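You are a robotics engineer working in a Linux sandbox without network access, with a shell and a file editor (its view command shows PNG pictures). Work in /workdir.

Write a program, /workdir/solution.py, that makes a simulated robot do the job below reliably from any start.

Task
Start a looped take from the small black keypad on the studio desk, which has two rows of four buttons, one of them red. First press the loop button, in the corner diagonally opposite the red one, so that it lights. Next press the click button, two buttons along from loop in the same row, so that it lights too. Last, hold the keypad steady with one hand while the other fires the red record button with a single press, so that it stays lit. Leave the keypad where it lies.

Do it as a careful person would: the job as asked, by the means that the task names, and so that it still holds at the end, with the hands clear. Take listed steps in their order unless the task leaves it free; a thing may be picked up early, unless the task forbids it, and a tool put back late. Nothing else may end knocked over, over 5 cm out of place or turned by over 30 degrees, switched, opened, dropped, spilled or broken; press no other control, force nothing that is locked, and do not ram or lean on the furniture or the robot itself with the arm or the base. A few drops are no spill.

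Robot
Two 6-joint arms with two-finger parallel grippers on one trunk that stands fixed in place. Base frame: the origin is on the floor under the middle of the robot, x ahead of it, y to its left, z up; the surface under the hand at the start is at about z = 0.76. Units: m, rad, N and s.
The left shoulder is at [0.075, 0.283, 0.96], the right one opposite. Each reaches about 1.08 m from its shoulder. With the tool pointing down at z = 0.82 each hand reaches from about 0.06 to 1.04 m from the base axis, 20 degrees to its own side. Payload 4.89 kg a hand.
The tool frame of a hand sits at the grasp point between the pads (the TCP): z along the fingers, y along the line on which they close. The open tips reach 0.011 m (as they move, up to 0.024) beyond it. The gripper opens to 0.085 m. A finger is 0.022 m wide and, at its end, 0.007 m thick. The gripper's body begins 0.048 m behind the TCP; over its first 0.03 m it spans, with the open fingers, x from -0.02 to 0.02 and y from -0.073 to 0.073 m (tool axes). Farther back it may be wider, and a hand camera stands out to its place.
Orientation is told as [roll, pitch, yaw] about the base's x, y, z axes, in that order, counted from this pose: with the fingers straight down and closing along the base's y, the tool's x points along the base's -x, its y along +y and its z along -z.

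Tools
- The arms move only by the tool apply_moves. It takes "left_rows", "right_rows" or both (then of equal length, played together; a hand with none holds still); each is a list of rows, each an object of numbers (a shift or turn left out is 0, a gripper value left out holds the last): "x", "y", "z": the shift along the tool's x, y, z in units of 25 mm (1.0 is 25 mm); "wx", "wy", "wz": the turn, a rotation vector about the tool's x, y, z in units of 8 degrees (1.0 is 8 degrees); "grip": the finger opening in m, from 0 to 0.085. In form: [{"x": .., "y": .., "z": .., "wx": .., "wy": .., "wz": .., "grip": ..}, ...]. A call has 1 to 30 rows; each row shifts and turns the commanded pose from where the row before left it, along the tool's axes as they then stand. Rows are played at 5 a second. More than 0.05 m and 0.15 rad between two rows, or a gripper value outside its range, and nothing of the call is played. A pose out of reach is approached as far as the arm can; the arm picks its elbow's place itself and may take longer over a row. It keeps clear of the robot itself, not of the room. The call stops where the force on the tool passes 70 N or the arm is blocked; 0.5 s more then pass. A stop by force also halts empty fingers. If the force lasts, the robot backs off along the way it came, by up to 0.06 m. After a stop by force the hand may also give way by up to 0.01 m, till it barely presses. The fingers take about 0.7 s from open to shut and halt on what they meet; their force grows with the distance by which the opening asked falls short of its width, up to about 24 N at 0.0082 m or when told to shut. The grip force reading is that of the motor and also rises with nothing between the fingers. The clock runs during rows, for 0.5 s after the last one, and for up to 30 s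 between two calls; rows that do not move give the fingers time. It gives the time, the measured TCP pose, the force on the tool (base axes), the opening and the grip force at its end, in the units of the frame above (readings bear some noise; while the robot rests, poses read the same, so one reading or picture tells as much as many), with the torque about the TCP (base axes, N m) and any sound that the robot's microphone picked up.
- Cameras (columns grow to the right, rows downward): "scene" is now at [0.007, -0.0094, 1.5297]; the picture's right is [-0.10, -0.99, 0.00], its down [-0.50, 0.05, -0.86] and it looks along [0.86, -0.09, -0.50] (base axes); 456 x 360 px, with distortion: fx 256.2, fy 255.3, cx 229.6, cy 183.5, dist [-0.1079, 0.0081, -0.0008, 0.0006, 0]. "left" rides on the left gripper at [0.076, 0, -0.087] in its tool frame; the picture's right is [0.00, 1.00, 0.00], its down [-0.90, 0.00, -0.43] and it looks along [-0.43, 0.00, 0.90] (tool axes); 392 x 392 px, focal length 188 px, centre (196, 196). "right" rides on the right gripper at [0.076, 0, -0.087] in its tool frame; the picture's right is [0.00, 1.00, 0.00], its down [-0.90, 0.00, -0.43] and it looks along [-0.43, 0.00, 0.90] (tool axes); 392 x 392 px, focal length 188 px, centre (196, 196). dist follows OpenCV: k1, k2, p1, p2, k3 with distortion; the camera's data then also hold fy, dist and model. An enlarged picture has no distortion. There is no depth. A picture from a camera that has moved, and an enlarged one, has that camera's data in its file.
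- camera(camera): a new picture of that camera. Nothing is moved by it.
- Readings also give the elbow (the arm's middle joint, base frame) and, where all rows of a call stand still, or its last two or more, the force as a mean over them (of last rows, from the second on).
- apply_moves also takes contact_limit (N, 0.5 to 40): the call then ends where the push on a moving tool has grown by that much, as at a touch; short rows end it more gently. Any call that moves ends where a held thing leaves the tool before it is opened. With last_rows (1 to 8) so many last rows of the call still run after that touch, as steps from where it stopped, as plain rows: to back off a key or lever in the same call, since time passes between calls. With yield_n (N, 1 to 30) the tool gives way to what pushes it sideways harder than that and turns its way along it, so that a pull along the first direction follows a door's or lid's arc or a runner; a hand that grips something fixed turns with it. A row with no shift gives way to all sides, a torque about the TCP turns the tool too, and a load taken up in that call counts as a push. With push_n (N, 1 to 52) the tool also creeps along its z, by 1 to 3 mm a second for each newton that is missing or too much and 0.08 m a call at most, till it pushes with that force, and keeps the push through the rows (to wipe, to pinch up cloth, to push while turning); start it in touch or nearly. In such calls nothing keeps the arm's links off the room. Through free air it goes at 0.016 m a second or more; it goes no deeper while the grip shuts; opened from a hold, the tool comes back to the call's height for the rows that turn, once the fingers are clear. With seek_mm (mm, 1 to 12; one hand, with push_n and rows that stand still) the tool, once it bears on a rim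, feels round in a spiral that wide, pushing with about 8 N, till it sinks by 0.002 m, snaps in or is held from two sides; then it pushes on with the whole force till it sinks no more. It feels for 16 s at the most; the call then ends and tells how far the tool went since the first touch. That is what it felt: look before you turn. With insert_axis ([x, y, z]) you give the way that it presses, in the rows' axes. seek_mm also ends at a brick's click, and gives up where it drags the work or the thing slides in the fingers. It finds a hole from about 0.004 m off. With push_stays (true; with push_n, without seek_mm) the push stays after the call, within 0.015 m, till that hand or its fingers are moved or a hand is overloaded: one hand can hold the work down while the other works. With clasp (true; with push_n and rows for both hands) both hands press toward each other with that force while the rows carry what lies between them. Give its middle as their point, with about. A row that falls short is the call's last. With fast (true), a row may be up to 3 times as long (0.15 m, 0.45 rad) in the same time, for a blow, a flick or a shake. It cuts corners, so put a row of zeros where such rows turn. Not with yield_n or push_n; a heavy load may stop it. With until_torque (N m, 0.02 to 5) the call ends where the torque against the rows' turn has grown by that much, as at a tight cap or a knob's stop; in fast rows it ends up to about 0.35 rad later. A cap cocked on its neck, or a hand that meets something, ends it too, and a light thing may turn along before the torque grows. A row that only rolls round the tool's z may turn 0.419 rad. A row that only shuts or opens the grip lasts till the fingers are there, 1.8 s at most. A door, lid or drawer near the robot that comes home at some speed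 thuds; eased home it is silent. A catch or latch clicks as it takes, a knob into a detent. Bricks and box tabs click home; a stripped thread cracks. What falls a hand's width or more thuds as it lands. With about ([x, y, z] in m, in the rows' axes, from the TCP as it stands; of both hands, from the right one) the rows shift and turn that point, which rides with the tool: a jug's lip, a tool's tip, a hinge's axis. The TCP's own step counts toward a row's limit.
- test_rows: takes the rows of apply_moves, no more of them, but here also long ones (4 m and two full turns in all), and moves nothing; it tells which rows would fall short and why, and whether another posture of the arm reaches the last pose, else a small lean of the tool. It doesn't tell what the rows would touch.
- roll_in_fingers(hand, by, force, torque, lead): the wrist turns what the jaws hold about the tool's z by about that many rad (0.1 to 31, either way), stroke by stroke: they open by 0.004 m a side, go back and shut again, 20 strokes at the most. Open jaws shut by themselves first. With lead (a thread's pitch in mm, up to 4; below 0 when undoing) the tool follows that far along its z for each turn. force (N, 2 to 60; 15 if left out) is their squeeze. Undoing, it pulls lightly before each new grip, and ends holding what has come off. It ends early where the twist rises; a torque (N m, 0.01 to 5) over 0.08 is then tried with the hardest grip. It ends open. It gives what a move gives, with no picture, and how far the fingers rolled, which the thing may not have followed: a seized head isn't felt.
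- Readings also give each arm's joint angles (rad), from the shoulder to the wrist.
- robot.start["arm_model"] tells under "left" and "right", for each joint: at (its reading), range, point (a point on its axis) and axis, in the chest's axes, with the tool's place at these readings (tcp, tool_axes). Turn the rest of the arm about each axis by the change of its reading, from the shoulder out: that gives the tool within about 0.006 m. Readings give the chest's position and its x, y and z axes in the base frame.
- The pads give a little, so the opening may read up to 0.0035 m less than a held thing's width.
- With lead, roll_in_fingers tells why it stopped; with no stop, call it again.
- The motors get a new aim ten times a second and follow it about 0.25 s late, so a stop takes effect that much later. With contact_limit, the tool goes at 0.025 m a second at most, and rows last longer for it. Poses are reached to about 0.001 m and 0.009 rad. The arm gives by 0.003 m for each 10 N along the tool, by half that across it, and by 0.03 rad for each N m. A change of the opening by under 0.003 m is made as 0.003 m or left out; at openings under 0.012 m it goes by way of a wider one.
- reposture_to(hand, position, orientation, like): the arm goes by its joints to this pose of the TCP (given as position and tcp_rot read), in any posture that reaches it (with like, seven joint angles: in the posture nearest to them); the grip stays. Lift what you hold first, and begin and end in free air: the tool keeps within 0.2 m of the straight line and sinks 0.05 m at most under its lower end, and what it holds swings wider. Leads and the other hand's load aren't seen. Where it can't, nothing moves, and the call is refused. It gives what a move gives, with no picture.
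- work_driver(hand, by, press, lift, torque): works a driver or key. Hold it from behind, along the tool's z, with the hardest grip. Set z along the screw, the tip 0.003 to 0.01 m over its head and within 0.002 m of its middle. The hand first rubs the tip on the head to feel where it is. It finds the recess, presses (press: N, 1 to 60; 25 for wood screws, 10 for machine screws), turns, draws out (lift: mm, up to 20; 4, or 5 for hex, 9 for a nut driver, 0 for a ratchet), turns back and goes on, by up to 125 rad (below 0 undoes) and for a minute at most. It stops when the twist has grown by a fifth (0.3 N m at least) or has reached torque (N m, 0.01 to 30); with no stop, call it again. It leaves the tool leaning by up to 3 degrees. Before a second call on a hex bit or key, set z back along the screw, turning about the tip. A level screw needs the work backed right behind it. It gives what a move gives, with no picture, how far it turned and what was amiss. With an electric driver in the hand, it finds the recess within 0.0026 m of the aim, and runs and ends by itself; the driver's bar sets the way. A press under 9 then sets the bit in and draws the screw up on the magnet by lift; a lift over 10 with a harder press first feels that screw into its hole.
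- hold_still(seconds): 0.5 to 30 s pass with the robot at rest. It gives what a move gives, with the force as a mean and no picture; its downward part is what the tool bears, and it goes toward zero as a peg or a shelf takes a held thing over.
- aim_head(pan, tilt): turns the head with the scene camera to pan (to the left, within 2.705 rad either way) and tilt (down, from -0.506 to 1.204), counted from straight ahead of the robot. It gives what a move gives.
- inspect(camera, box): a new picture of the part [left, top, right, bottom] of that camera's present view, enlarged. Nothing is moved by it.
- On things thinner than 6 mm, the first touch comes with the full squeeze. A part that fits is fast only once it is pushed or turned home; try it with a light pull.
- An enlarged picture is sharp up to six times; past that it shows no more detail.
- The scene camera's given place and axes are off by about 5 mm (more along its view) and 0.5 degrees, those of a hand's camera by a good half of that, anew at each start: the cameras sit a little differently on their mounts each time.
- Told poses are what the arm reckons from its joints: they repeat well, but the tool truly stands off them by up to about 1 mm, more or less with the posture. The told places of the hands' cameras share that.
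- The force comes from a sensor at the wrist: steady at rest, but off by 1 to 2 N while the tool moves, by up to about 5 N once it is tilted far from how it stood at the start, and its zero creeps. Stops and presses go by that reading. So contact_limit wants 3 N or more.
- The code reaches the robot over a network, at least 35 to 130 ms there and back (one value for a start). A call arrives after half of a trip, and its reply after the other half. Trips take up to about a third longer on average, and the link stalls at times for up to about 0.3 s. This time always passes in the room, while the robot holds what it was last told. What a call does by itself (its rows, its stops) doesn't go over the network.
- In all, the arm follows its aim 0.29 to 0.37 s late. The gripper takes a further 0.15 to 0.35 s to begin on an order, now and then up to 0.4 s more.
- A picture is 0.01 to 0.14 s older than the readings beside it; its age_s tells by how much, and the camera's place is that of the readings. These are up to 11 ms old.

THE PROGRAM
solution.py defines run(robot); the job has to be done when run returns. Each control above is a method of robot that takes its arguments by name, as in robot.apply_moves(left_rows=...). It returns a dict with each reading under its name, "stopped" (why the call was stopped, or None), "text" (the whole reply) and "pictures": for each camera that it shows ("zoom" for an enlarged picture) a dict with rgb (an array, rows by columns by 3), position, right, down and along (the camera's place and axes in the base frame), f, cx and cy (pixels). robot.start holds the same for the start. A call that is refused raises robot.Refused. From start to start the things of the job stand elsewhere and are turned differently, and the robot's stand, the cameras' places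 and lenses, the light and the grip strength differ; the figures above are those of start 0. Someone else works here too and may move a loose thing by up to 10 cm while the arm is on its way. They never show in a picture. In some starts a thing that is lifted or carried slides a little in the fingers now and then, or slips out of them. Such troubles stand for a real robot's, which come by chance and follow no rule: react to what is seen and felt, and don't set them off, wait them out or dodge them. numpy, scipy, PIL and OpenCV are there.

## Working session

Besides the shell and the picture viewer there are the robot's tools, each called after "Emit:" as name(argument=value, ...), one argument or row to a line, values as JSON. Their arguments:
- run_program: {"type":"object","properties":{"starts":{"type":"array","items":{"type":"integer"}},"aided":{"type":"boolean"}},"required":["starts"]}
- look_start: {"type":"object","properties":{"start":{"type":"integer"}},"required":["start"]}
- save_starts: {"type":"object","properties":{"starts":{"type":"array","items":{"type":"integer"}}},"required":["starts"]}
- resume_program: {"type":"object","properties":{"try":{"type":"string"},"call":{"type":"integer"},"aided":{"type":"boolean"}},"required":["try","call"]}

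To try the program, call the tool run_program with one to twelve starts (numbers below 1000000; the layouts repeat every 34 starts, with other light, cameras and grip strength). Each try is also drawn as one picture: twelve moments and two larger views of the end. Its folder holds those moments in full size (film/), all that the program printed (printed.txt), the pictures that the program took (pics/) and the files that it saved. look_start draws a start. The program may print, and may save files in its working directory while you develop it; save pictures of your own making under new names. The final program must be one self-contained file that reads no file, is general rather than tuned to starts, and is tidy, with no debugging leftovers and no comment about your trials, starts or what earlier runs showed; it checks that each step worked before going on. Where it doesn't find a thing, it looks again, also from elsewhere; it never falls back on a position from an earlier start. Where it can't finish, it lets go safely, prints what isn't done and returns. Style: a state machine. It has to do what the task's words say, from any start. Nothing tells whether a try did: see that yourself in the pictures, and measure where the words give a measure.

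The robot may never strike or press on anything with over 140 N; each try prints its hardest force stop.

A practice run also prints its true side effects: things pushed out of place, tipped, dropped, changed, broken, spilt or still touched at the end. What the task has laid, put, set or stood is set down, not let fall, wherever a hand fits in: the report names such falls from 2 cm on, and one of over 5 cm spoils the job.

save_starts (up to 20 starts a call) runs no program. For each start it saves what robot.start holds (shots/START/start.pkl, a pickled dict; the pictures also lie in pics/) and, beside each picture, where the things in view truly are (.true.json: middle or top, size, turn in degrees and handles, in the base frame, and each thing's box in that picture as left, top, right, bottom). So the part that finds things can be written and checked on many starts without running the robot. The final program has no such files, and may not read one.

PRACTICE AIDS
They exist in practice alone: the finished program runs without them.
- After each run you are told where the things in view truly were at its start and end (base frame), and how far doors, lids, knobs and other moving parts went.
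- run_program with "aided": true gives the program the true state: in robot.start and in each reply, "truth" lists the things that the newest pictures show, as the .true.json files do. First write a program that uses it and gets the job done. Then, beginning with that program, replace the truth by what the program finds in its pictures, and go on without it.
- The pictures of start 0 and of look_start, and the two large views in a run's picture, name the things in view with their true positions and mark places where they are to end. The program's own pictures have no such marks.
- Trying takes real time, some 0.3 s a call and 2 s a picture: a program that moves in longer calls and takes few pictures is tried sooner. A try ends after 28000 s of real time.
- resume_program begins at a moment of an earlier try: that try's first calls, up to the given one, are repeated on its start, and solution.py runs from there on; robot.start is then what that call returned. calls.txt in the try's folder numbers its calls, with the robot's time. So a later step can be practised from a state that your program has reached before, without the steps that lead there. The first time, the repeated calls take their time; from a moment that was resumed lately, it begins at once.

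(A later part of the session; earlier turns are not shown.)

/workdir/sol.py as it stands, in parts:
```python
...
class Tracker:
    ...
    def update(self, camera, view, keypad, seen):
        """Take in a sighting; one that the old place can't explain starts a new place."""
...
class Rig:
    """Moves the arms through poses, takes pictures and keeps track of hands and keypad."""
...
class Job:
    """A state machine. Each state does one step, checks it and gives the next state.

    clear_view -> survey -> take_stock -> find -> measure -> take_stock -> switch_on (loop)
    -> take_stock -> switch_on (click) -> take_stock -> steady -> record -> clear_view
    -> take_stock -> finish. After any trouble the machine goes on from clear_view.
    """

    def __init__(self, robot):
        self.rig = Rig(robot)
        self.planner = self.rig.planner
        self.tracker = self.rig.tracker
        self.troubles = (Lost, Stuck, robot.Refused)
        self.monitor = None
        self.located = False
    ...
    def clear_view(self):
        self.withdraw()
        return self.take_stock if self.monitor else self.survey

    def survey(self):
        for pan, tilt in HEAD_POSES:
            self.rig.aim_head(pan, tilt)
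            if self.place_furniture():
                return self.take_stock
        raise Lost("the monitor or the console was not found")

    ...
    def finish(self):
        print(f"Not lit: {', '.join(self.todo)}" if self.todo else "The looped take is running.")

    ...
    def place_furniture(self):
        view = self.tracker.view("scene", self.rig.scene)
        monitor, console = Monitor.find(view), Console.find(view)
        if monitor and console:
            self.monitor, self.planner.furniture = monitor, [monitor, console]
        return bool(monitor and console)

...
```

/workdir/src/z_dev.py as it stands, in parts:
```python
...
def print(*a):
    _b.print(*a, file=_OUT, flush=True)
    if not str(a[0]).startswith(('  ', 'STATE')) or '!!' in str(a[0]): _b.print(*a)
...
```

View /tmp/a.png

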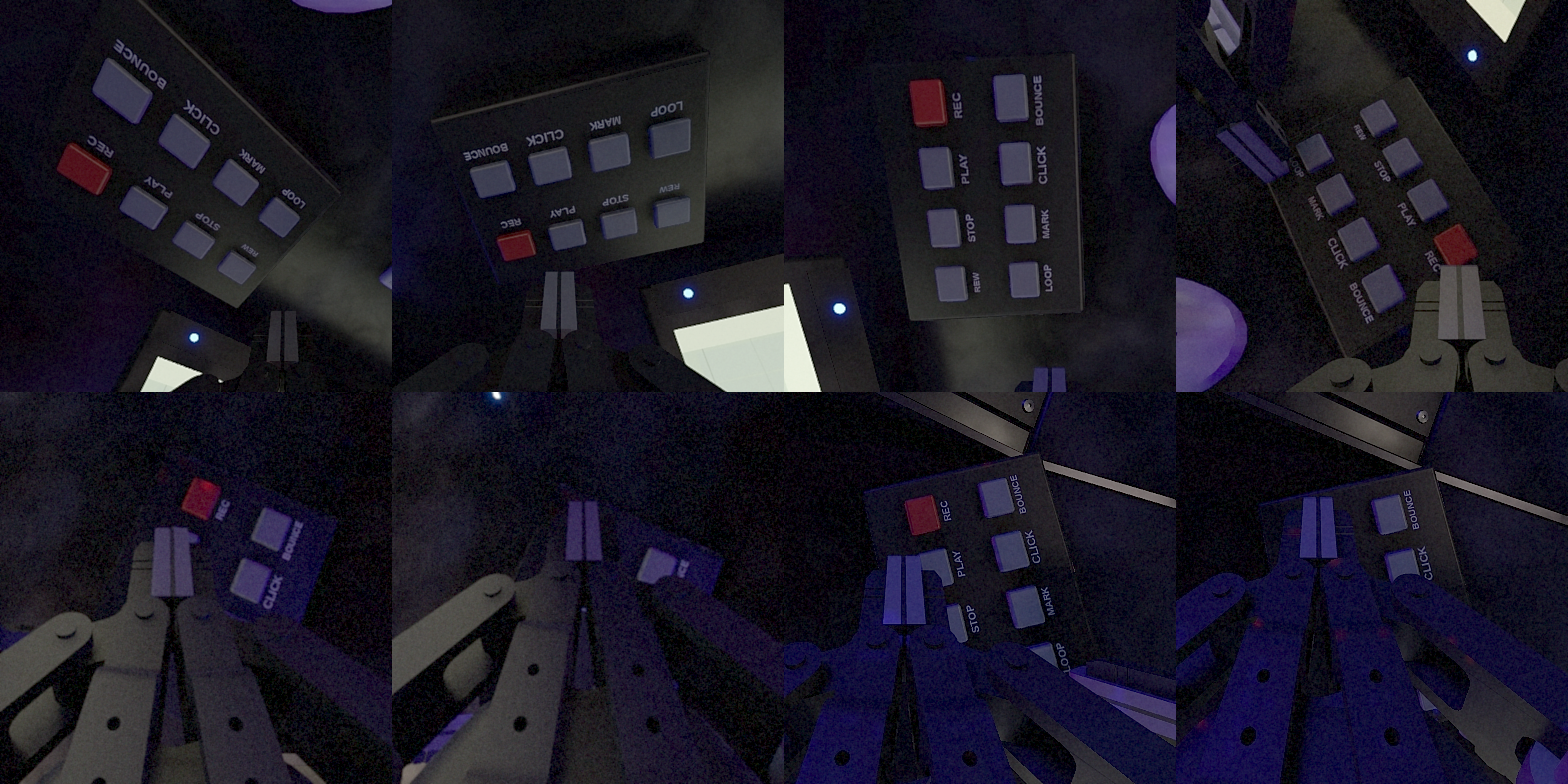

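```bash
cd /workdir; python3 - <<'E'
import re
p='src/d_job.py'; s=open(p).read()
s=s.replace("""            if self.place_furniture():
                return self.take_stock
""","""            if self.place_furniture():
                return self.find
""")
s=s.replace("""    clear_view -> survey -> take_stock -> find -> measure -> take_stock -> switch_on (loop)
    -> take_stock -> switch_on (click) -> take_stock -> steady -> record -> clear_view
    -> take_stock -> finish. After any trouble the machine goes on from clear_view.
""","""    clear_view -> survey -> find -> measure -> take_stock -> switch_on (loop) -> take_stock
    -> switch_on (click) -> take_stock -> steady -> record -> clear_view -> take_stock
    -> finish. After any trouble the machine goes on from clear_view and finds the keypad anew.
""")
open(p,'w').write(s)
E
cat > src/z_inject.py <<'E'

# ---- fault injection (dev only)
_RNG = None
_PLAN = {}
def _shove(job, tag, size=None):
    a = _RNG.uniform(0, 2*np.pi); r = size or _RNG.uniform(0.03, 0.1)
    d = np.array([r*np.cos(a), r*np.sin(a), _RNG.uniform(-0.4, 0.4) * min(1, r / 0.05)])
    job.tracker.state = job.tracker.state.copy(); job.tracker.state[:3] += d
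    print('  !! shove', tag, d)
def _before(name):
    f = getattr(Job, name)
    def g(self):
        n = _PLAN['count'][name] = _PLAN['count'].get(name, 0) + 1
        if (name, n) in _PLAN['at']: _shove(self, (name, n), _PLAN['at'][(name, n)])
        return f(self)
    setattr(Job, name, g)
for _n in ('measure', 'switch_on', 'steady'): _before(_n)
_sight0 = Rig.sight
def _blind(self, camera, *a, **k):
    if camera in _PLAN['blind']: print('  blind', camera); return False
    return _sight0(self, camera, *a, **k)
Rig.sight = _blind
_run2 = run
def run(robot):
    global _RNG
    h = int(abs(robot.start['pictures']['scene']['rgb'].astype(int).sum()))
    _RNG = np.random.default_rng(h)
    import os
    k = int(open('/tmp/inject_count').read()) if os.path.exists('/tmp/inject_count') else h
    cases = CASES
    case = cases[h % len(cases)]
    _PLAN.update(count={}, at=case.get('at', {}), blind=case.get('blind', ()))
    print('case', case)
    _run2(robot)
E
cat > build.sh <<'E'
cd /workdir
cat src/a_head.py src/b_vision.py src/c_plan.py src/d_job.py > sol.py
if [ "$1" = dev ]; then cat sol.py src/z_dev.py > solution.py; fi
if [ "$1" = inject ]; then (cat sol.py src/z_dev.py; echo "CASES = $2"; cat src/z_inject.py) > solution.py; fi
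if [ "$1" = final ]; then cp sol.py solution.py; fi
E
sed -i '/import os/d;/inject_count/d' src/z_inject.py
sh build.sh inject "[{'at': {('measure',1): None, ('switch_on',1): None, ('switch_on',3): None, ('steady',1): None}}]"; python3 -c "import ast;ast.parse(open('solution.py').read())"; grep -n "^CASES" solution.py
```

```text
1080:CASES = [{'at': {('measure',1): None, ('switch_on',1): None, ('switch_on',3): None, ('steady',1): None}}]
```

Emit:
run_program(
  starts=[300,301,302,303,304],
  aided=true,
)

```text
start 300: the program ran to its end; ended at 187 s after 94 calls; force stops 0; side effects: none; picture: runs/014_start300/film.png
truly, at the start (base frame, m): transport loop button middle [0.894, 0.084, 0.781], slid to -0.0 (shut 0.0, open 0.003); transport click button middle [0.906, 0.033, 0.781], slid to -0.0 (shut 0.0, open 0.003); transport keypad middle [0.92, 0.05, 0.774], turned -77.0 degrees; transport record button middle [0.947, 0.016, 0.787], slid to -0.0 (shut 0.0, open 0.003); keyboard arrow left key middle [0.764, 0.413, 0.77], slid to -0.0 (shut 0.0, open 0.002); keyboard arrow down key middle [0.763, 0.389, 0.77], slid to -0.0 (shut 0.0, open 0.002); keyboard arrow right key middle [0.763, 0.365, 0.77], slid to -0.0 (shut 0.0, open 0.002); undo key middle [0.764, 0.461, 0.77], slid to -0.0 (shut 0.0, open 0.002); keyboard arrow up key middle [0.787, 0.388, 0.77], slid to -0.0 (shut 0.0, open 0.002); keyboard star key middle [0.788, 0.46, 0.77], slid to -0.0 (shut 0.0, open 0.002); keyboard number pad 0 key middle [0.786, 0.34, 0.77], slid to -0.0 (shut 0.0, open 0.002); save key middle [0.811, 0.412, 0.77], slid to -0.0 (shut 0.0, open 0.002); keyboard question mark key middle [0.788, 0.484, 0.77], slid to -0.0 (shut 0.0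, open 0.002); keyboard number pad point key middle [0.785, 0.316, 0.77], slid to -0.0 (shut 0.0, open 0.002); keyboard hash key middle [0.811, 0.46, 0.77], slid to -0.0 (shut 0.0, open 0.002); keyboard number pad 1 key middle [0.809, 0.34, 0.77], slid to -0.0 (shut 0.0, open 0.002)
truly, at the end (base frame, m): transport loop button middle [0.895, 0.084, 0.781], slid to -0.0 (shut 0.0, open 0.003); transport click button middle [0.906, 0.033, 0.781], slid to -0.0 (shut 0.0, open 0.003); transport keypad middle [0.92, 0.05, 0.774], turned -77.0 degrees; transport record button middle [0.947, 0.016, 0.787], slid to -0.0 (shut 0.0, open 0.003); computer keyboard middle [0.812, 0.495, 0.764], turned -91.0 degrees; computer mouse middle [0.755, 0.155, 0.773], turned -125.0 degrees; equaliser bite knob middle [0.931, -0.282, 0.821], turned to 135.0 degrees (shut 0.0, open 270.0); equaliser body knob middle [0.948, -0.227, 0.821], turned to 135.0 degrees (shut 0.0, open 270.0)
truly, parts that move: transport loop button slides from 0 (shut) to 3 (open) mm: -0 at the start, -0 to -0 on the way, -0 at the end; transport click button slides from 0 (shut) to 3 (open) mm: -0 at the start, -0 to -0 on the way, -0 at the end; transport record button slides from 0 (shut) to 3 (open) mm: -0 at the start, -0 to -0 on the way, -0 at the end; keyboard arrow left key slides from 0 (shut) to 2 (open) mm: -0 at the start, -0 to -0 on the way, -0 at the end; keyboard arrow down key slides from 0 (shut) to 2 (open) mm: -0 at the start, -0 to -0 on the way, -0 at the end; keyboard arrow right key slides from 0 (shut) to 2 (open) mm: -0 at the start, -0 to -0 on the way, -0 at the end; undo key slides from 0 (shut) to 2 (open) mm: -0 at the start, -0 to -0 on the way, -0 at the end; keyboard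 arrow up key slides from 0 (shut) to 2 (open) mm: -0 at the start, -0 to -0 on the way, -0 at the end
case {'at': {('measure', 1): None, ('switch_on', 1): None, ('switch_on', 3): None, ('steady', 1): None}}
  !! shove ('measure', 1) [-0.0137  0.0966  0.357 ]
  !! measure Lost the keypad has moved
  !! shove ('switch_on', 1) [-0.0155  0.0606  0.2986]
  !! switch_on Lost the keypad has moved
  !! shove ('switch_on', 3) [-0.0296  0.0575  0.0535]
  !! switch_on Lost the keypad has moved
  !! shove ('steady', 1) [ 0.0128 -0.0796 -0.0664]
  !! plan_hold Stuck there is no room for both hands at the keypad
  !! steady Stuck there is no room for both hands at the keypad
The looped take is running.

start 301: the program ran to its end; ended at 183 s after 91 calls; force stops 0; side effects: none; picture: runs/014_start301/film.png
truly, at the start (base frame, m): transport loop button middle [0.949, 0.05, 0.781], slid to -0.0 (shut 0.0, open 0.003); transport click button middle [0.911, 0.015, 0.781], slid to -0.0 (shut 0.0, open 0.003); transport keypad middle [0.932, 0.011, 0.774], turned -137.0 degrees; transport record button middle [0.916, -0.029, 0.787], slid to -0.0 (shut 0.0, open 0.003); keyboard arrow right key middle [0.763, 0.315, 0.77], slid to -0.0 (shut 0.0, open 0.002); keyboard arrow down key middle [0.763, 0.339, 0.77], slid to -0.0 (shut 0.0, open 0.002); keyboard number pad point key middle [0.785, 0.266, 0.77], slid to -0.0 (shut 0.0, open 0.002); keyboard number pad 0 key middle [0.786, 0.29, 0.77], slid to -0.0 (shut 0.0, open 0.002); keyboard arrow left key middle [0.764, 0.363, 0.77], slid to -0.0 (shut 0.0, open 0.002); keyboard number pad plus key middle [0.785, 0.242, 0.77], slid to -0.0 (shut 0.0, open 0.002); keyboard arrow up key middle [0.787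, 0.338, 0.77], slid to -0.0 (shut 0.0, open 0.002); equaliser air knob middle [0.914, -0.388, 0.821], turned to 135.0 degrees (shut 0.0, open 270.0); keyboard number pad 2 key middle [0.809, 0.266, 0.77], slid to -0.0 (shut 0.0, open 0.002); keyboard number pad 1 key middle [0.809, 0.29, 0.77], slid to -0.0 (shut 0.0, open 0.002); keyboard number pad 3 key middle [0.808, 0.242, 0.77], slid to -0.0 (shut 0.0, open 0.002); undo key middle [0.764, 0.411, 0.77], slid to -0.0 (shut 0.0, open 0.002)
truly, at the end (base frame, m): transport loop button middle [0.95, 0.05, 0.781], slid to -0.0 (shut 0.0, open 0.003); transport click button middle [0.911, 0.014, 0.781], slid to -0.0 (shut 0.0, open 0.003); transport keypad middle [0.933, 0.011, 0.774], turned -137.0 degrees; transport record button middle [0.916, -0.029, 0.787], slid to -0.0 (shut 0.0, open 0.003); undo key middle [0.764, 0.411, 0.77], slid to -0.0 (shut 0.0, open 0.002); save key middle [0.811, 0.362, 0.77], slid to -0.0 (shut 0.0, open 0.002); computer keyboard middle [0.812, 0.445, 0.764], turned -91.0 degrees; equaliser air knob middle [0.914, -0.388, 0.821], turned to 135.0 degrees (shut 0.0, open 270.0); computer mouse middle [0.755, 0.105, 0.773], turned -125.0 degrees; equaliser bite knob middle [0.931, -0.332, 0.821], turned to 135.0 degrees (shut 0.0, open 270.0); equaliser body knob middle [0.948, -0.277, 0.821], turned to 135.0 degrees (shut 0.0, open 270.0); compressor makeup knob middle [0.981, -0.435, 0.866], turned to 0.0 degrees (shut 0.0, open 270.0); compressor attack dial middle [0.999, -0.378, 0.866], turned to 0.0 degrees (shut 0.0, open 180.0); equaliser bass knob middle [0.965, -0.221, 0.821], turned to 135.0 degrees (shut 0.0, open 270.0); compressor ratio dial middle [1.016, -0.321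, 0.866], turned to 0.0 degrees (shut 0.0, open 180.0)
truly, parts that move: transport loop button slides from 0 (shut) to 3 (open) mm: -0 at the start, -0 to -0 on the way, -0 at the end; transport click button slides from 0 (shut) to 3 (open) mm: -0 at the start, -0 to -0 on the way, -0 at the end; transport record button slides from 0 (shut) to 3 (open) mm: -0 at the start, -0 to -0 on the way, -0 at the end; keyboard arrow right key slides from 0 (shut) to 2 (open) mm: -0 at the start, -0 to -0 on the way, -0 at the end; keyboard arrow down key slides from 0 (shut) to 2 (open) mm: -0 at the start, -0 to -0 on the way, -0 at the end; keyboard number pad point key slides from 0 (shut) to 2 (open) mm: -0 at the start, -0 to -0 on the way, -0 at the end; keyboard number pad 0 key slides from 0 (shut) to 2 (open) mm: -0 at the start, -0 to -0 on the way, -0 at the end; keyboard arrow left key slides from 0 (shut) to 2 (open) mm: -0 at the start, -0 to -0 on the way, -0 at the end
case {'at': {('measure', 1): None, ('switch_on', 1): None, ('switch_on', 3): None, ('steady', 1): None}}
  !! shove ('measure', 1) [-0.0149 -0.0334 -0.2068]
  !! measure Lost the keypad has moved
  !! shove ('switch_on', 1) [0.0563 0.07   0.0802]
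  !! plan_press Stuck no hand can reach the key with room to spare
  !! switch_on Stuck no hand can reach the key with room to spare
  !! shove ('switch_on', 3) [-0.0669 -0.0482 -0.1647]
  !! switch_on Lost the keypad has moved
  !! shove ('steady', 1) [-0.0723 -0.0339  0.2773]
  !! steady Lost the keypad has moved
The looped take is running.

start 302: the program ran to its end; ended at 192 s after 95 calls; force stops 0; side effects: none; picture: runs/014_start302/film.png
truly, at the start (base frame, m): transport loop button middle [0.982, 0.115, 0.781], slid to -0.0 (shut 0.0, open 0.003); transport keypad middle [0.997, 0.075, 0.774], turned -93.0 degrees; keyboard arrow right key middle [0.763, 0.365, 0.77], slid to -0.0 (shut 0.0, open 0.002); keyboard arrow down key middle [0.763, 0.389, 0.77], slid to -0.0 (shut 0.0, open 0.002); keyboard number pad plus key middle [0.785, 0.292, 0.77], slid to -0.0 (shut 0.0, open 0.002); keyboard number pad point key middle [0.785, 0.316, 0.77], slid to -0.0 (shut 0.0, open 0.002); keyboard number pad 0 key middle [0.786, 0.34, 0.77], slid to -0.0 (shut 0.0, open 0.002); keyboard arrow left key middle [0.764, 0.413, 0.77], slid to -0.0 (shut 0.0, open 0.002); computer mouse middle [0.755, 0.155, 0.773], turned -125.0 degrees; keyboard arrow up key middle [0.787, 0.388, 0.77], slid to -0.0 (shut 0.0, open 0.002); keyboard number pad 3 key middle [0.808, 0.292, 0.77], slid to -0.0 (shut 0.0, open 0.002); keyboard number pad 2 key middle [0.809, 0.316, 0.77], slid to -0.0 (shut 0.0, open 0.002); keyboard number pad 1 key middle [0.809, 0.34, 0.77], slid to -0.0 (shut 0.0, open 0.002); undo key middle [0.764, 0.461, 0.77], slid to -0.0 (shut 0.0, open 0.002); keyboard number pad 6 key middle [0.831, 0.291, 0.77], slid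 to -0.0 (shut 0.0, open 0.002); keyboard number pad 5 key middle [0.832, 0.315, 0.77], slid to -0.0 (shut 0.0, open 0.002)
truly, at the end (base frame, m): transport loop button middle [0.982, 0.114, 0.781], slid to -0.0 (shut 0.0, open 0.003); transport click button middle [0.98, 0.062, 0.781], slid to -0.0 (shut 0.0, open 0.003); transport keypad middle [0.998, 0.075, 0.774], turned -93.0 degrees; transport record button middle [1.014, 0.035, 0.787], slid to -0.0 (shut 0.0, open 0.003); save key middle [0.811, 0.412, 0.77], slid to -0.0 (shut 0.0, open 0.002); computer keyboard middle [0.812, 0.495, 0.764], turned -91.0 degrees; computer mouse middle [0.755, 0.155, 0.773], turned -125.0 degrees; equaliser air knob middle [0.914, -0.338, 0.821], turned to 135.0 degrees (shut 0.0, open 270.0); equaliser bite knob middle [0.931, -0.282, 0.821], turned to 135.0 degrees (shut 0.0, open 270.0); compressor makeup knob middle [0.981, -0.385, 0.866], turned to 0.0 degrees (shut 0.0, open 270.0); equaliser body knob middle [0.948, -0.227, 0.821], turned to 135.0 degrees (shut 0.0, open 270.0); compressor attack dial middle [0.999, -0.328, 0.866], turned to 0.0 degrees (shut 0.0, open 180.0)
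truly, parts that move: transport loop button slides from 0 (shut) to 3 (open) mm: -0 at the start, -0 to -0 on the way, -0 at the end; keyboard arrow right key slides from 0 (shut) to 2 (open) mm: -0 at the start, -0 to -0 on the way, -0 at the end; keyboard arrow down key slides from 0 (shut) to 2 (open) mm: -0 at the start, -0 to -0 on the way, -0 at the end; keyboard number pad plus key slides from 0 (shut) to 2 (open) mm: -0 at the start, -0 to -0 on the way, -0 at the end; keyboard number pad point key slides from 0 (shut) to 2 (open) mm: -0 at the start, -0 to -0 on the way, -0 at the end; keyboard number pad 0 key slides from 0 (shut) to 2 (open) mm: -0 at the start, -0 to -0 on the way, -0 at the end; keyboard arrow left key slides from 0 (shut) to 2 (open) mm: -0 at the start, -0 to -0 on the way, -0 at the end; keyboard arrow up key slides from 0 (shut) to 2 (open) mm: -0 at the start, -0 to -0 on the way, -0 at the end
case {'at': {('measure', 1): None, ('switch_on', 1): None, ('switch_on', 3): None, ('steady', 1): None}}
  !! shove ('measure', 1) [ 0.0646  0.0182 -0.0342]
  !! plan_press Stuck no hand can reach the key with room to spare
  !! measure Stuck no hand can reach the key with room to spare
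  !! shove ('switch_on', 1) [ 0.095  -0.0214  0.2159]
  !! switch_on Lost the keypad is out of sight
  !! shove ('switch_on', 3) [-0.083  -0.0044 -0.0363]
  !! switch_on Lost the keypad has moved
  !! shove ('steady', 1) [0.0823 0.0434 0.238 ]
  !! plan_hold Stuck there is no room for both hands at the keypad
  !! steady Stuck there is no room for both hands at the keypad
The looped take is running.

start 303: the program ran to its end; ended at 176 s after 82 calls; force stops 0; side effects: none; picture: runs/014_start303/film.png
truly, at the start (base frame, m): transport click button middle [0.94, 0.047, 0.781], slid to -0.0 (shut 0.0, open 0.003); transport keypad middle [0.953, 0.03, 0.774], turned 179.0 degrees; transport record button middle [0.914, 0.012, 0.787], slid to -0.0 (shut 0.0, open 0.003); keyboard arrow right key middle [0.763, 0.365, 0.77], slid to -0.0 (shut 0.0, open 0.002); keyboard arrow down key middle [0.763, 0.389, 0.77], slid to -0.0 (shut 0.0, open 0.002); keyboard arrow left key middle [0.764, 0.413, 0.77], slid to -0.0 (shut 0.0, open 0.002); keyboard number pad point key middle [0.785, 0.316, 0.77], slid to -0.0 (shut 0.0, open 0.002); keyboard number pad 0 key middle [0.786, 0.34, 0.77], slid to -0.0 (shut 0.0, open 0.002); keyboard number pad plus key middle [0.785, 0.292, 0.77], slid to -0.0 (shut 0.0, open 0.002); keyboard arrow up key middle [0.787, 0.388, 0.77], slid to -0.0 (shut 0.0, open 0.002); undo key middle [0.764, 0.461, 0.77], slid to -0.0 (shut 0.0, open 0.002); keyboard number pad 2 key middle [0.809, 0.316, 0.77], slid to -0.0 (shut 0.0, open 0.002); keyboard number pad 1 key middle [0.809, 0.34, 0.77], slid to -0.0 (shut 0.0, open 0.002); keyboard number pad 3 key middle [0.808, 0.292, 0.77], slid to -0.0 (shut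 0.0, open 0.002); save key middle [0.811, 0.412, 0.77], slid to -0.0 (shut 0.0, open 0.002); computer mouse middle [0.755, 0.155, 0.773], turned -125.0 degrees
truly, at the end (base frame, m): transport loop button middle [0.993, 0.046, 0.781], slid to -0.0 (shut 0.0, open 0.003); transport click button middle [0.941, 0.047, 0.781], slid to -0.0 (shut 0.0, open 0.003); transport keypad middle [0.953, 0.03, 0.774], turned 179.0 degrees; save key middle [0.811, 0.412, 0.77], slid to -0.0 (shut 0.0, open 0.002); computer keyboard middle [0.812, 0.495, 0.764], turned -91.0 degrees; computer mouse middle [0.755, 0.155, 0.773], turned -125.0 degrees; equaliser air knob middle [0.914, -0.338, 0.821], turned to 135.0 degrees (shut 0.0, open 270.0); equaliser bite knob middle [0.931, -0.282, 0.821], turned to 135.0 degrees (shut 0.0, open 270.0); equaliser body knob middle [0.948, -0.227, 0.821], turned to 135.0 degrees (shut 0.0, open 270.0)
truly, parts that move: transport click button slides from 0 (shut) to 3 (open) mm: -0 at the start, -0 to -0 on the way, -0 at the end; transport record button slides from 0 (shut) to 3 (open) mm: -0 at the start, -0 to -0 on the way, -0 at the end; keyboard arrow right key slides from 0 (shut) to 2 (open) mm: -0 at the start, -0 to -0 on the way, -0 at the end; keyboard arrow down key slides from 0 (shut) to 2 (open) mm: -0 at the start, -0 to -0 on the way, -0 at the end; keyboard arrow left key slides from 0 (shut) to 2 (open) mm: -0 at the start, -0 to -0 on the way, -0 at the end; keyboard number pad point key slides from 0 (shut) to 2 (open) mm: -0 at the start, -0 to -0 on the way, -0 at the end; keyboard number pad 0 key slides from 0 (shut) to 2 (open) mm: -0 at the start, -0 to -0 on the way, -0 at the end; keyboard number pad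 plus key slides from 0 (shut) to 2 (open) mm: -0 at the start, -0 to -0 on the way, -0 at the end
case {'at': {('measure', 1): None, ('switch_on', 1): None, ('switch_on', 3): None, ('steady', 1): None}}
  !! shove ('measure', 1) [-0.035  -0.0164 -0.1416]
  !! shove ('switch_on', 1) [-0.0223 -0.0682 -0.3382]
  !! plan_press Stuck no hand can reach the key with room to spare
  !! switch_on Stuck no hand can reach the key with room to spare
  !! shove ('switch_on', 3) [ 0.0518 -0.0207  0.1835]
  !! switch_on Lost the keypad has moved
  !! shove ('steady', 1) [ 0.0244 -0.035   0.2365]
  !! plan_hold Stuck there is no room for both hands at the keypad
  !! steady Stuck there is no room for both hands at the keypad
The looped take is running.

start 304: the program ran to its end; ended at 195 s after 99 calls; force stops 0; side effects: none; picture: runs/014_start304/film.png
truly, at the start (base frame, m): transport loop button middle [0.917, 0.234, 0.781], slid to -0.0 (shut 0.0, open 0.003); transport click button middle [0.912, 0.183, 0.781], slid to -0.0 (shut 0.0, open 0.003); transport keypad middle [0.93, 0.194, 0.774], turned -96.0 degrees; transport record button middle [0.944, 0.153, 0.787], slid to -0.0 (shut 0.0, open 0.003); keyboard arrow right key middle [0.813, 0.415, 0.77], slid to -0.0 (shut 0.0, open 0.002); keyboard arrow down key middle [0.813, 0.439, 0.77], slid to -0.0 (shut 0.0, open 0.002); keyboard number pad plus key middle [0.835, 0.342, 0.77], slid to -0.0 (shut 0.0, open 0.002); keyboard number pad point key middle [0.835, 0.366, 0.77], slid to -0.0 (shut 0.0, open 0.002); computer mouse middle [0.805, 0.205, 0.773], turned -125.0 degrees; keyboard number pad 0 key middle [0.836, 0.39, 0.77], slid to -0.0 (shut 0.0, open 0.002); keyboard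 arrow left key middle [0.814, 0.463, 0.77], slid to -0.0 (shut 0.0, open 0.002); keyboard arrow up key middle [0.837, 0.438, 0.77], slid to -0.0 (shut 0.0, open 0.002); keyboard number pad 3 key middle [0.858, 0.342, 0.77], slid to -0.0 (shut 0.0, open 0.002); keyboard number pad 2 key middle [0.859, 0.366, 0.77], slid to -0.0 (shut 0.0, open 0.002); keyboard number pad 1 key middle [0.859, 0.39, 0.77], slid to -0.0 (shut 0.0, open 0.002); undo key middle [0.814, 0.511, 0.77], slid to -0.0 (shut 0.0, open 0.002)
truly, at the end (base frame, m): transport loop button middle [0.918, 0.234, 0.781], slid to -0.0 (shut 0.0, open 0.003); transport click button middle [0.912, 0.182, 0.781], slid to -0.0 (shut 0.0, open 0.003); transport keypad middle [0.931, 0.194, 0.774], turned -96.0 degrees; transport record button middle [0.945, 0.153, 0.787], slid to -0.0 (shut 0.0, open 0.003); keyboard number pad point key middle [0.835, 0.366, 0.77], slid to -0.0 (shut 0.0, open 0.002); keyboard number pad 3 key middle [0.858, 0.342, 0.77], slid to -0.0 (shut 0.0, open 0.002); computer mouse middle [0.805, 0.205, 0.773], turned -125.0 degrees; keyboard number pad 8 key middle [0.905, 0.365, 0.77], slid to -0.0 (shut 0.0, open 0.002); keyboard number pad 7 key middle [0.905, 0.389, 0.77], slid to -0.0 (shut 0.0, open 0.002); keyboard number pad 9 key middle [0.905, 0.341, 0.77], slid to -0.0 (shut 0.0, open 0.002); computer keyboard middle [0.862, 0.545, 0.764], turned -91.0 degrees; transport mark button middle [0.915, 0.208, 0.781], slid to -0.0 (shut 0.0, open 0.003); transport bounce button middle [0.91, 0.157, 0.781], slid to -0.0 (shut 0.0, open 0.003); transport rewind button middle [0.953, 0.231, 0.787], slid to -0.0 (shut 0.0, open 0.003); transport stop button middle [0.95,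 0.205, 0.787], slid to -0.0 (shut 0.0, open 0.003); transport play button middle [0.948, 0.179, 0.787], slid to -0.0 (shut 0.0, open 0.003)
truly, parts that move: transport loop button slides from 0 (shut) to 3 (open) mm: -0 at the start, -0 to -0 on the way, -0 at the end; transport click button slides from 0 (shut) to 3 (open) mm: -0 at the start, -0 to -0 on the way, -0 at the end; transport record button slides from 0 (shut) to 3 (open) mm: -0 at the start, -0 to -0 on the way, -0 at the end; keyboard arrow right key slides from 0 (shut) to 2 (open) mm: -0 at the start, -0 to -0 on the way, -0 at the end; keyboard arrow down key slides from 0 (shut) to 2 (open) mm: -0 at the start, -0 to -0 on the way, -0 at the end; keyboard number pad plus key slides from 0 (shut) to 2 (open) mm: -0 at the start, -0 to -0 on the way, -0 at the end; keyboard number pad point key slides from 0 (shut) to 2 (open) mm: -0 at the start, -0 to -0 on the way, -0 at the end; keyboard number pad 0 key slides from 0 (shut) to 2 (open) mm: -0 at the start, -0 to -0 on the way, -0 at the end
case {'at': {('measure', 1): None, ('switch_on', 1): None, ('switch_on', 3): None, ('steady', 1): None}}
  !! shove ('measure', 1) [-0.0599  0.0266 -0.0336]
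  !! measure Lost the keypad is out of sight
  !! shove ('switch_on', 1) [-0.0471 -0.0842 -0.3994]
  !! switch_on Lost the keypad has moved
  !! shove ('switch_on', 3) [ 0.0832 -0.0191  0.0645]
  !! switch_on Lost the keypad is out of sight
  !! shove ('steady', 1) [ 0.003  -0.0581 -0.2184]
  !! steady Lost the keypad has moved
The looped take is running.
```

```bash
cd /workdir; cat t_plan.py; cat layouts.py | head -40; nproc; grep -h sight runs/014_*/dev.txt | sed 's/.*sight//' | awk '{print}' | grep -v scene | sed 's/.*doubt//' | tr -s ' ' | tr '\n' ';' | cut -c1-2500
```

```text
import sys,time,pickle
from sol import *
from layouts import *
np.set_printoptions(precision=2,suppress=True,linewidth=200)
def setup(i,place=None):
    s,d=load(i); o=offset(d); k=d['transport keypad']
    kp=Keypad(*k['centre'][:2],np.radians(k['yaw'])) if place is None else Keypad(*place)
    pl=Planner(s); pl.furniture=[Monitor(0.982+o[0],0.892+o[1],-0.035),Console(0.944+o[0],-0.049+o[1],-0.283)]
    for a in pl.arms.values(): a.pose=a.parked.copy()
    return pl,kp
def report(pl,kp,hold):
    h=hold.holder; p=pl.other(h); H=pl.holding(kp,hold.spot,hold.posture)[None]; P=pl.pressing(kp,RED,hold.press_posture)[None]
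    hb,hs=h.shape(H); pb,ps=p.shape(P)
    fur=[round(1000*float((f.distance(b)-RADII).min())) for b in(hb,pb) for f in pl.furniture]
    gap=(np.linalg.norm(hb[0][:,None]-pb[0],axis=2)-np.add.outer(RADII,RADII)).min()
    c=pl.contact_cost(h,kp,H)[0]+pl.contact_cost(p,kp,P,RED,hb)[0]+shortfall(-box_distance(hold.spot,CASE_HALF),0.005,0.01)
    return c,gap,fur,H[0],P[0]
if __name__=='__main__':
  for i in map(int,sys.argv[1:]):
    pl,kp=setup(i); out=[]; t=time.time()
    for rep in range(2):
        hold=pl.plan_hold(kp); out.append(report(pl,kp,hold))
    t=(time.time()-t)/2; c,gap,fur,H,P=out[-1]; h=hold.holder; p=pl.other(h); t2=time.time()
    a=pl.plan_path(h,hovering(H)); h.pose=H; b=pl.plan_path(p,hovering(P))
    print(i,h.name[0],1000*hold.spot,hold.posture,hold.press_posture,'cost',np.array([o[0] for o in out]),'gap %d'%(1000*gap),fur,'paths',len(a[0]),a[1],len(b[0]),b[1],'%.1fs %.1fs'%(t,time.time()-t2),flush=True)
import pickle,json,numpy as np
def load(i):
    s=pickle.load(open(f'/workdir/shots/{i}/start.pkl','rb')); d={}
    for c in ('scene','left','right'):
        for th in json.load(open(f'/workdir/shots/{i}/pics/000_{c}.true.json'))['things']: d[th['name']]=th
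    return s,d
ref=load(0)[1]
def offset(d):
    return np.mean([np.array(d[k]['centre'])-ref[k]['centre'] for k in d if k in ref and 'transport' not in k],0)
2
 0.0115 ERR [-16.2 95.1 20.2]; 0.0027 ERR [1.3 1.4 0.1]; 0.0008 ERR [ 0.6 -0.2 0.1]; 0.0008 ERR [-14.9 60.4 17.2]; 0.0009 ERR [ 0.6 -0.4 0. ]; 0.0008 ERR [ 0.5 -0.4 0. ]; 0.0007 ERR [ 0.6 -0.4 0.1]; 0.0007 ERR [-29. 57. 3.1]; 0.0008 ERR [ 0.5 -0.1 0.1]; 0.0007 ERR [ 0.4 -0.1 0.1]; 0.0006 ERR [ 0.3 -0.1 0.1]; 0.0008 ERR [ 0.7 -0.1 0.1]; 0.0007 ERR [ 0.5 -0.2 0. ]; 0.0006 ERR [ 0.6 -0.3 -0. ]; 0.0006 ERR [ 0.4 -0.1 -0.1]; 0.0006 ERR [ 0.4 -0.1 -0.1]; 0.0027 ERR [-2.6 -1.9 0. ]; 0.0020 ERR [-0.8 -0.4 -0. ]; 0.0007 ERR [-0.5 0.7 0. ]; 0.0010 ERR [-0.8 0.5 -0. ]; 0.0008 ERR [-0.8 0.1 0. ]; 0.0008 ERR [-0.9 0.1 -0. ]; 0.0008 ERR [-67.8 -48.1 -9.5]; 0.0043 ERR [-0.7 3.1 -0.4]; 0.0008 ERR [-0.5 0.3 -0.3]; 0.0007 ERR [-0.4 0.1 -0.3]; 0.0007 ERR [-0.3 0. -0.3]; 0.0009 ERR [-0. 0.5 -0.3]; 0.0007 ERR [ 0.1 0.5 -0.2]; 0.0007 ERR [ 0.1 0.5 -0.2]; 0.0006 ERR [ 0.4 0.1 -0.1]; 0.0006 ERR [-0.6 0.1 -0.2]; 0.0026 ERR [-5.1 1.7 0.7]; 0.0009 ERR [-1.4 -0.3 0.6]; 0.0009 ERR [ 93.5 -21.7 13. ]; 0.0009 ERR [ 93.5 -21.7 13. ];; 0.0011 ERR [-1.2 0.1 0.6]; 0.0010 ERR [-0.9 -0.3 0.6]; 0.0009 ERR [-0.8 -0.4 0.6]; 0.0009 ERR [-83.8 -4.9 -1.5]; 0.0045 ERR [ 5. -2.1 0.3]; 0.0010 ERR [-0.3 -0.5 0.5]; 0.0008 ERR [-0.2 -0.3 0.5]; 0.0007 ERR [-0.2 -0.2 0.5]; 0.0010 ERR [-0.5 -0.5 0.5]; 0.0008 ERR [-0.2 -0.4 0.4]; 0.0008 ERR [ 0.1 -0.3 0.4]; 0.0007 ERR [ 0.2 -0.2 0.4]; 0.0007 ERR [ 0.2 -0.2 0.3]; 0.0027 ERR [-2.8 -1.2 0.4]; 0.0008 ERR [-0.7 1.3 0.5]; 0.0011 ERR [-0.6 0.9 0.2]; 0.0009 ERR [-0.6 0.9 0.3]; 0.0008 ERR [-0.8 0.9 0.3]; 0.0008 ERR [ 51. -19.8 10.8]; 0.0010 ERR [-0.8 1.1 0.3]; 0.0007 ERR [-0.3 1.1 0.3]; 0.0007 ERR [-0.3 1.2 0.3]; 0.0009 ERR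 [-0.4 1. 0.2]; 0.0008 ERR [-0.5 0.8 0.2]; 0.0008 ERR [-0.5 0.7 0.3]; 0.0007 ERR [-0.8 0.8 0.2]; 0.0007 ERR [-0.8 0.9 0.2]; 0.0116 ERR [-68.3 27.4 -0.9]; 0.0116 ERR [-68.3 27.4 -0.9];; 0.0027 ERR [-0.6 1.8 0.5]; 0.0008 ERR [-0.3 0.2 0.5]; 0.0008 ERR [-47.4 -84.1 -22.4]; 0.0009 ERR [0.2 0. 0.6]; 0.0007 ERR [ 0.1 -0.1 0.6]; 0.0007 ERR [-0. -0.1 0.5]; 0.0007 ERR [ 83.2 -19.2 4.2]; 0.0007 ERR [ 83.2 -19.2 4.2];; 0.0009 ERR [ 0.3 -0.4 0.5]; 0.0007 ERR [ 0.2 -0.4 0.5]; 0.0007 ERR [ 0.2 -0.4 0.6]; 0.0012 ERR [ 0.3 -0. 0.6]; 0.0009 ERR [ 0.4 -0. 0.6]; 0.0009 ERR [ 0.4 -0.1 0.6]; 0.0008 ERR [-0.1 -0.3 0.6]; 0.0008 ERR [-0. -0.3 0.6];
```

```bash
cd /workdir; sh build.sh inject "[{'blind': ('scene',)}]"
```

```text
(no output)
```

Emit:
run_program(
  starts=[310,311,313],
  aided=true,
)

```text
start 310: the program ran to its end; ended at 110 s after 43 calls; force stops 0; side effects: none; picture: runs/015_start310/film.png
truly, at the start (base frame, m): transport loop button middle [0.89, 0.01, 0.781], slid to -0.0 (shut 0.0, open 0.003); transport keypad middle [0.922, 0.039, 0.774], turned 18.0 degrees; computer mouse middle [0.755, 0.155, 0.773], turned -125.0 degrees; keyboard arrow right key middle [0.763, 0.365, 0.77], slid to -0.0 (shut 0.0, open 0.002); keyboard number pad plus key middle [0.785, 0.292, 0.77], slid to -0.0 (shut 0.0, open 0.002); keyboard number pad point key middle [0.785, 0.316, 0.77], slid to -0.0 (shut 0.0, open 0.002); keyboard arrow down key middle [0.763, 0.389, 0.77], slid to -0.0 (shut 0.0, open 0.002); keyboard number pad 0 key middle [0.786, 0.34, 0.77], slid to -0.0 (shut 0.0, open 0.002); keyboard number pad 3 key middle [0.808, 0.292, 0.77], slid to -0.0 (shut 0.0, open 0.002); keyboard number pad 2 key middle [0.809, 0.316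, 0.77], slid to -0.0 (shut 0.0, open 0.002); keyboard arrow up key middle [0.787, 0.388, 0.77], slid to -0.0 (shut 0.0, open 0.002); keyboard number pad 1 key middle [0.809, 0.34, 0.77], slid to -0.0 (shut 0.0, open 0.002); keyboard number pad 6 key middle [0.831, 0.291, 0.77], slid to -0.0 (shut 0.0, open 0.002); keyboard number pad 5 key middle [0.832, 0.315, 0.77], slid to -0.0 (shut 0.0, open 0.002); keyboard number pad 4 key middle [0.832, 0.339, 0.77], slid to -0.0 (shut 0.0, open 0.002); save key middle [0.811, 0.412, 0.77], slid to -0.0 (shut 0.0, open 0.002)
truly, at the end (base frame, m): transport loop button middle [0.89, 0.01, 0.781], slid to -0.0 (shut 0.0, open 0.003); transport click button middle [0.94, 0.027, 0.781], slid to -0.0 (shut 0.0, open 0.003); transport keypad middle [0.922, 0.039, 0.774], turned 18.0 degrees; transport record button middle [0.953, 0.068, 0.787], slid to -0.0 (shut 0.0, open 0.003); keyboard number pad 3 key middle [0.808, 0.292, 0.77], slid to -0.0 (shut 0.0, open 0.002); computer keyboard middle [0.812, 0.495, 0.764], turned -91.0 degrees; keyboard number pad 6 key middle [0.831, 0.291, 0.77], slid to -0.0 (shut 0.0, open 0.002); keyboard number pad 8 key middle [0.855, 0.315, 0.77], slid to -0.0 (shut 0.0, open 0.002); computer mouse middle [0.755, 0.155, 0.773], turned -125.0 degrees; keyboard number pad 9 key middle [0.855, 0.291, 0.77], slid to -0.0 (shut 0.0, open 0.002); equaliser air knob middle [0.914, -0.338, 0.821], turned to 135.0 degrees (shut 0.0, open 270.0); equaliser bite knob middle [0.931, -0.282, 0.821], turned to 135.0 degrees (shut 0.0, open 270.0); equaliser body knob middle [0.948, -0.227, 0.821], turned to 135.0 degrees (shut 0.0, open 270.0)
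truly, parts that move: transport loop button slides from 0 (shut) to 3 (open) mm: -0 at the start, -0 to -0 on the way, -0 at the end; keyboard arrow right key slides from 0 (shut) to 2 (open) mm: -0 at the start, -0 to -0 on the way, -0 at the end; keyboard number pad plus key slides from 0 (shut) to 2 (open) mm: -0 at the start, -0 to -0 on the way, -0 at the end; keyboard number pad point key slides from 0 (shut) to 2 (open) mm: -0 at the start, -0 to -0 on the way, -0 at the end; keyboard arrow down key slides from 0 (shut) to 2 (open) mm: -0 at the start, -0 to -0 on the way, -0 at the end; keyboard number pad 0 key slides from 0 (shut) to 2 (open) mm: -0 at the start, -0 to -0 on the way, -0 at the end; keyboard number pad 3 key slides from 0 (shut) to 2 (open) mm: -0 at the start, -0 to -0 on the way, -0 at the end; keyboard number pad 2 key slides from 0 (shut) to 2 (open) mm: -0 at the start, -0 to -0 on the way, -0 at the end
case {'blind': ('scene',)}
  !! plan_press Stuck no hand can reach the key with room to spare
  !! measure Stuck no hand can reach the key with room to spare
  !! plan_press Stuck no hand can reach the key with room to spare
  !! measure Stuck no hand can reach the key with room to spare
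  !! plan_press Stuck no hand can reach the key with room to spare
  !! measure Stuck no hand can reach the key with room to spare
  !! plan_press Stuck no hand can reach the key with room to spare
  !! measure Stuck no hand can reach the key with room to spare
  !! plan_press Stuck no hand can reach the key with room to spare
  !! measure Stuck no hand can reach the key with room to spare
  !! plan_press Stuck no hand can reach the key with room to spare
  !! measure Stuck no hand can reach the key with room to spare
  !! plan_press Stuck no hand can reach the key with room to spare
  !! measure Stuck no hand can reach the key with room to spare
  !! plan_press Stuck no hand can reach the key with room to spare
  !! measure Stuck no hand can reach the key with room to spare
Not done: loop, click, record (no hand can reach the key with room to spare)

start 311: the program ran to its end; ended at 128 s after 56 calls; force stops 0; side effects: none; picture: runs/015_start311/film.png
truly, at the start (base frame, m): transport loop button middle [0.872, 0.054, 0.781], slid to -0.0 (shut 0.0, open 0.003); transport keypad middle [0.909, 0.076, 0.774], turned 6.0 degrees; transport record button middle [0.946, 0.098, 0.787], slid to -0.0 (shut 0.0, open 0.003); keyboard number pad plus key middle [0.785, 0.292, 0.77], slid to -0.0 (shut 0.0, open 0.002); keyboard number pad point key middle [0.785, 0.316, 0.77], slid to -0.0 (shut 0.0, open 0.002); keyboard arrow right key middle [0.763, 0.365, 0.77], slid to -0.0 (shut 0.0, open 0.002); keyboard number pad 0 key middle [0.786, 0.34, 0.77], slid to -0.0 (shut 0.0, open 0.002); keyboard number pad 3 key middle [0.808, 0.292, 0.77], slid to -0.0 (shut 0.0, open 0.002); keyboard number pad 2 key middle [0.809, 0.316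, 0.77], slid to -0.0 (shut 0.0, open 0.002); keyboard arrow down key middle [0.763, 0.389, 0.77], slid to -0.0 (shut 0.0, open 0.002); keyboard number pad 1 key middle [0.809, 0.34, 0.77], slid to -0.0 (shut 0.0, open 0.002); keyboard arrow up key middle [0.787, 0.388, 0.77], slid to -0.0 (shut 0.0, open 0.002); keyboard number pad 6 key middle [0.831, 0.291, 0.77], slid to -0.0 (shut 0.0, open 0.002); keyboard arrow left key middle [0.764, 0.413, 0.77], slid to -0.0 (shut 0.0, open 0.002); keyboard number pad 5 key middle [0.832, 0.315, 0.77], slid to -0.0 (shut 0.0, open 0.002); keyboard number pad 4 key middle [0.832, 0.339, 0.77], slid to -0.0 (shut 0.0, open 0.002)
truly, at the end (base frame, m): transport loop button middle [0.872, 0.055, 0.781], slid to -0.0 (shut 0.0, open 0.003); transport click button middle [0.924, 0.06, 0.781], slid to -0.0 (shut 0.0, open 0.003); transport keypad middle [0.909, 0.076, 0.774], turned 6.0 degrees; transport record button middle [0.946, 0.098, 0.787], slid to -0.0 (shut 0.0, open 0.003); save key middle [0.811, 0.412, 0.77], slid to -0.0 (shut 0.0, open 0.002); computer keyboard middle [0.812, 0.495, 0.764], turned -91.0 degrees; computer mouse middle [0.755, 0.155, 0.773], turned -125.0 degrees; equaliser air knob middle [0.914, -0.338, 0.821], turned to 135.0 degrees (shut 0.0, open 270.0); equaliser bite knob middle [0.931, -0.282, 0.821], turned to 135.0 degrees (shut 0.0, open 270.0); compressor makeup knob middle [0.981, -0.385, 0.866], turned to 0.0 degrees (shut 0.0, open 270.0); equaliser body knob middle [0.948, -0.227, 0.821], turned to 135.0 degrees (shut 0.0, open 270.0); compressor attack dial middle [0.999, -0.328, 0.866], turned to 0.0 degrees (shut 0.0, open 180.0); transport rewind button middle [0.868, 0.09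, 0.787], slid to -0.0 (shut 0.0, open 0.003)
truly, parts that move: transport loop button slides from 0 (shut) to 3 (open) mm: -0 at the start, -0 to -0 on the way, -0 at the end; transport record button slides from 0 (shut) to 3 (open) mm: -0 at the start, -0 to -0 on the way, -0 at the end; keyboard number pad plus key slides from 0 (shut) to 2 (open) mm: -0 at the start, -0 to -0 on the way, -0 at the end; keyboard number pad point key slides from 0 (shut) to 2 (open) mm: -0 at the start, -0 to -0 on the way, -0 at the end; keyboard arrow right key slides from 0 (shut) to 2 (open) mm: -0 at the start, -0 to -0 on the way, -0 at the end; keyboard number pad 0 key slides from 0 (shut) to 2 (open) mm: -0 at the start, -0 to -0 on the way, -0 at the end; keyboard number pad 3 key slides from 0 (shut) to 2 (open) mm: -0 at the start, -0 to -0 on the way, -0 at the end; keyboard number pad 2 key slides from 0 (shut) to 2 (open) mm: -0 at the start, -0 to -0 on the way, -0 at the end
case {'blind': ('scene',)}
The looped take is running.

start 313: the program ran to its end; ended at 124 s after 54 calls; force stops 0; side effects: none; picture: runs/015_start313/film.png
truly, at the start (base frame, m): transport keypad middle [0.977, -0.004, 0.774], turned 36.0 degrees; keyboard arrow left key middle [0.814, 0.363, 0.77], slid to -0.0 (shut 0.0, open 0.002); keyboard arrow down key middle [0.813, 0.339, 0.77], slid to -0.0 (shut 0.0, open 0.002); undo key middle [0.814, 0.411, 0.77], slid to -0.0 (shut 0.0, open 0.002); keyboard arrow right key middle [0.813, 0.315, 0.77], slid to -0.0 (shut 0.0, open 0.002); keyboard arrow up key middle [0.837, 0.338, 0.77], slid to -0.0 (shut 0.0, open 0.002); keyboard star key middle [0.838, 0.41, 0.77], slid to -0.0 (shut 0.0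, open 0.002); keyboard question mark key middle [0.838, 0.434, 0.77], slid to -0.0 (shut 0.0, open 0.002); keyboard number pad 0 key middle [0.836, 0.29, 0.77], slid to -0.0 (shut 0.0, open 0.002); save key middle [0.861, 0.362, 0.77], slid to -0.0 (shut 0.0, open 0.002); keyboard point key middle [0.839, 0.458, 0.77], slid to -0.0 (shut 0.0, open 0.002); keyboard hash key middle [0.861, 0.41, 0.77], slid to -0.0 (shut 0.0, open 0.002); keyboard number pad point key middle [0.835, 0.266, 0.77], slid to -0.0 (shut 0.0, open 0.002); keyboard semicolon key middle [0.861, 0.434, 0.77], slid to -0.0 (shut 0.0, open 0.002); keyboard number pad 1 key middle [0.859, 0.29, 0.77], slid to -0.0 (shut 0.0, open 0.002); keyboard comma key middle [0.839, 0.482, 0.77], slid to -0.0 (shut 0.0, open 0.002)
truly, at the end (base frame, m): transport loop button middle [0.955, -0.04, 0.781], slid to -0.0 (shut 0.0, open 0.003); transport click button middle [0.997, -0.01, 0.781], slid to -0.0 (shut 0.0, open 0.003); transport keypad middle [0.977, -0.004, 0.774], turned 35.0 degrees; undo key middle [0.814, 0.411, 0.77], slid to -0.0 (shut 0.0, open 0.002); save key middle [0.861, 0.362, 0.77], slid to -0.0 (shut 0.0, open 0.002); computer keyboard middle [0.862, 0.445, 0.764], turned -91.0 degrees; computer mouse middle [0.805, 0.105, 0.773], turned -125.0 degrees
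truly, parts that move: keyboard arrow left key slides from 0 (shut) to 2 (open) mm: -0 at the start, -0 to -0 on the way, -0 at the end; keyboard arrow down key slides from 0 (shut) to 2 (open) mm: -0 at the start, -0 to -0 on the way, -0 at the end; undo key slides from 0 (shut) to 2 (open) mm: -0 at the start, -0 to -0 on the way, -0 at the end; keyboard arrow right key slides from 0 (shut) to 2 (open) mm: -0 at the start, -0 to -0 on the way, -0 at the end; keyboard arrow up key slides from 0 (shut) to 2 (open) mm: -0 at the start, -0 to -0 on the way, -0 at the end; keyboard star key slides from 0 (shut) to 2 (open) mm: -0 at the start, -0 to -0 on the way, -0 at the end; keyboard question mark key slides from 0 (shut) to 2 (open) mm: -0 at the start, -0 to -0 on the way, -0 at the end; keyboard number pad 0 key slides from 0 (shut) to 2 (open) mm: -0 at the start, -0 to -0 on the way, -0 at the end
case {'blind': ('scene',)}
The looped take is running.
```

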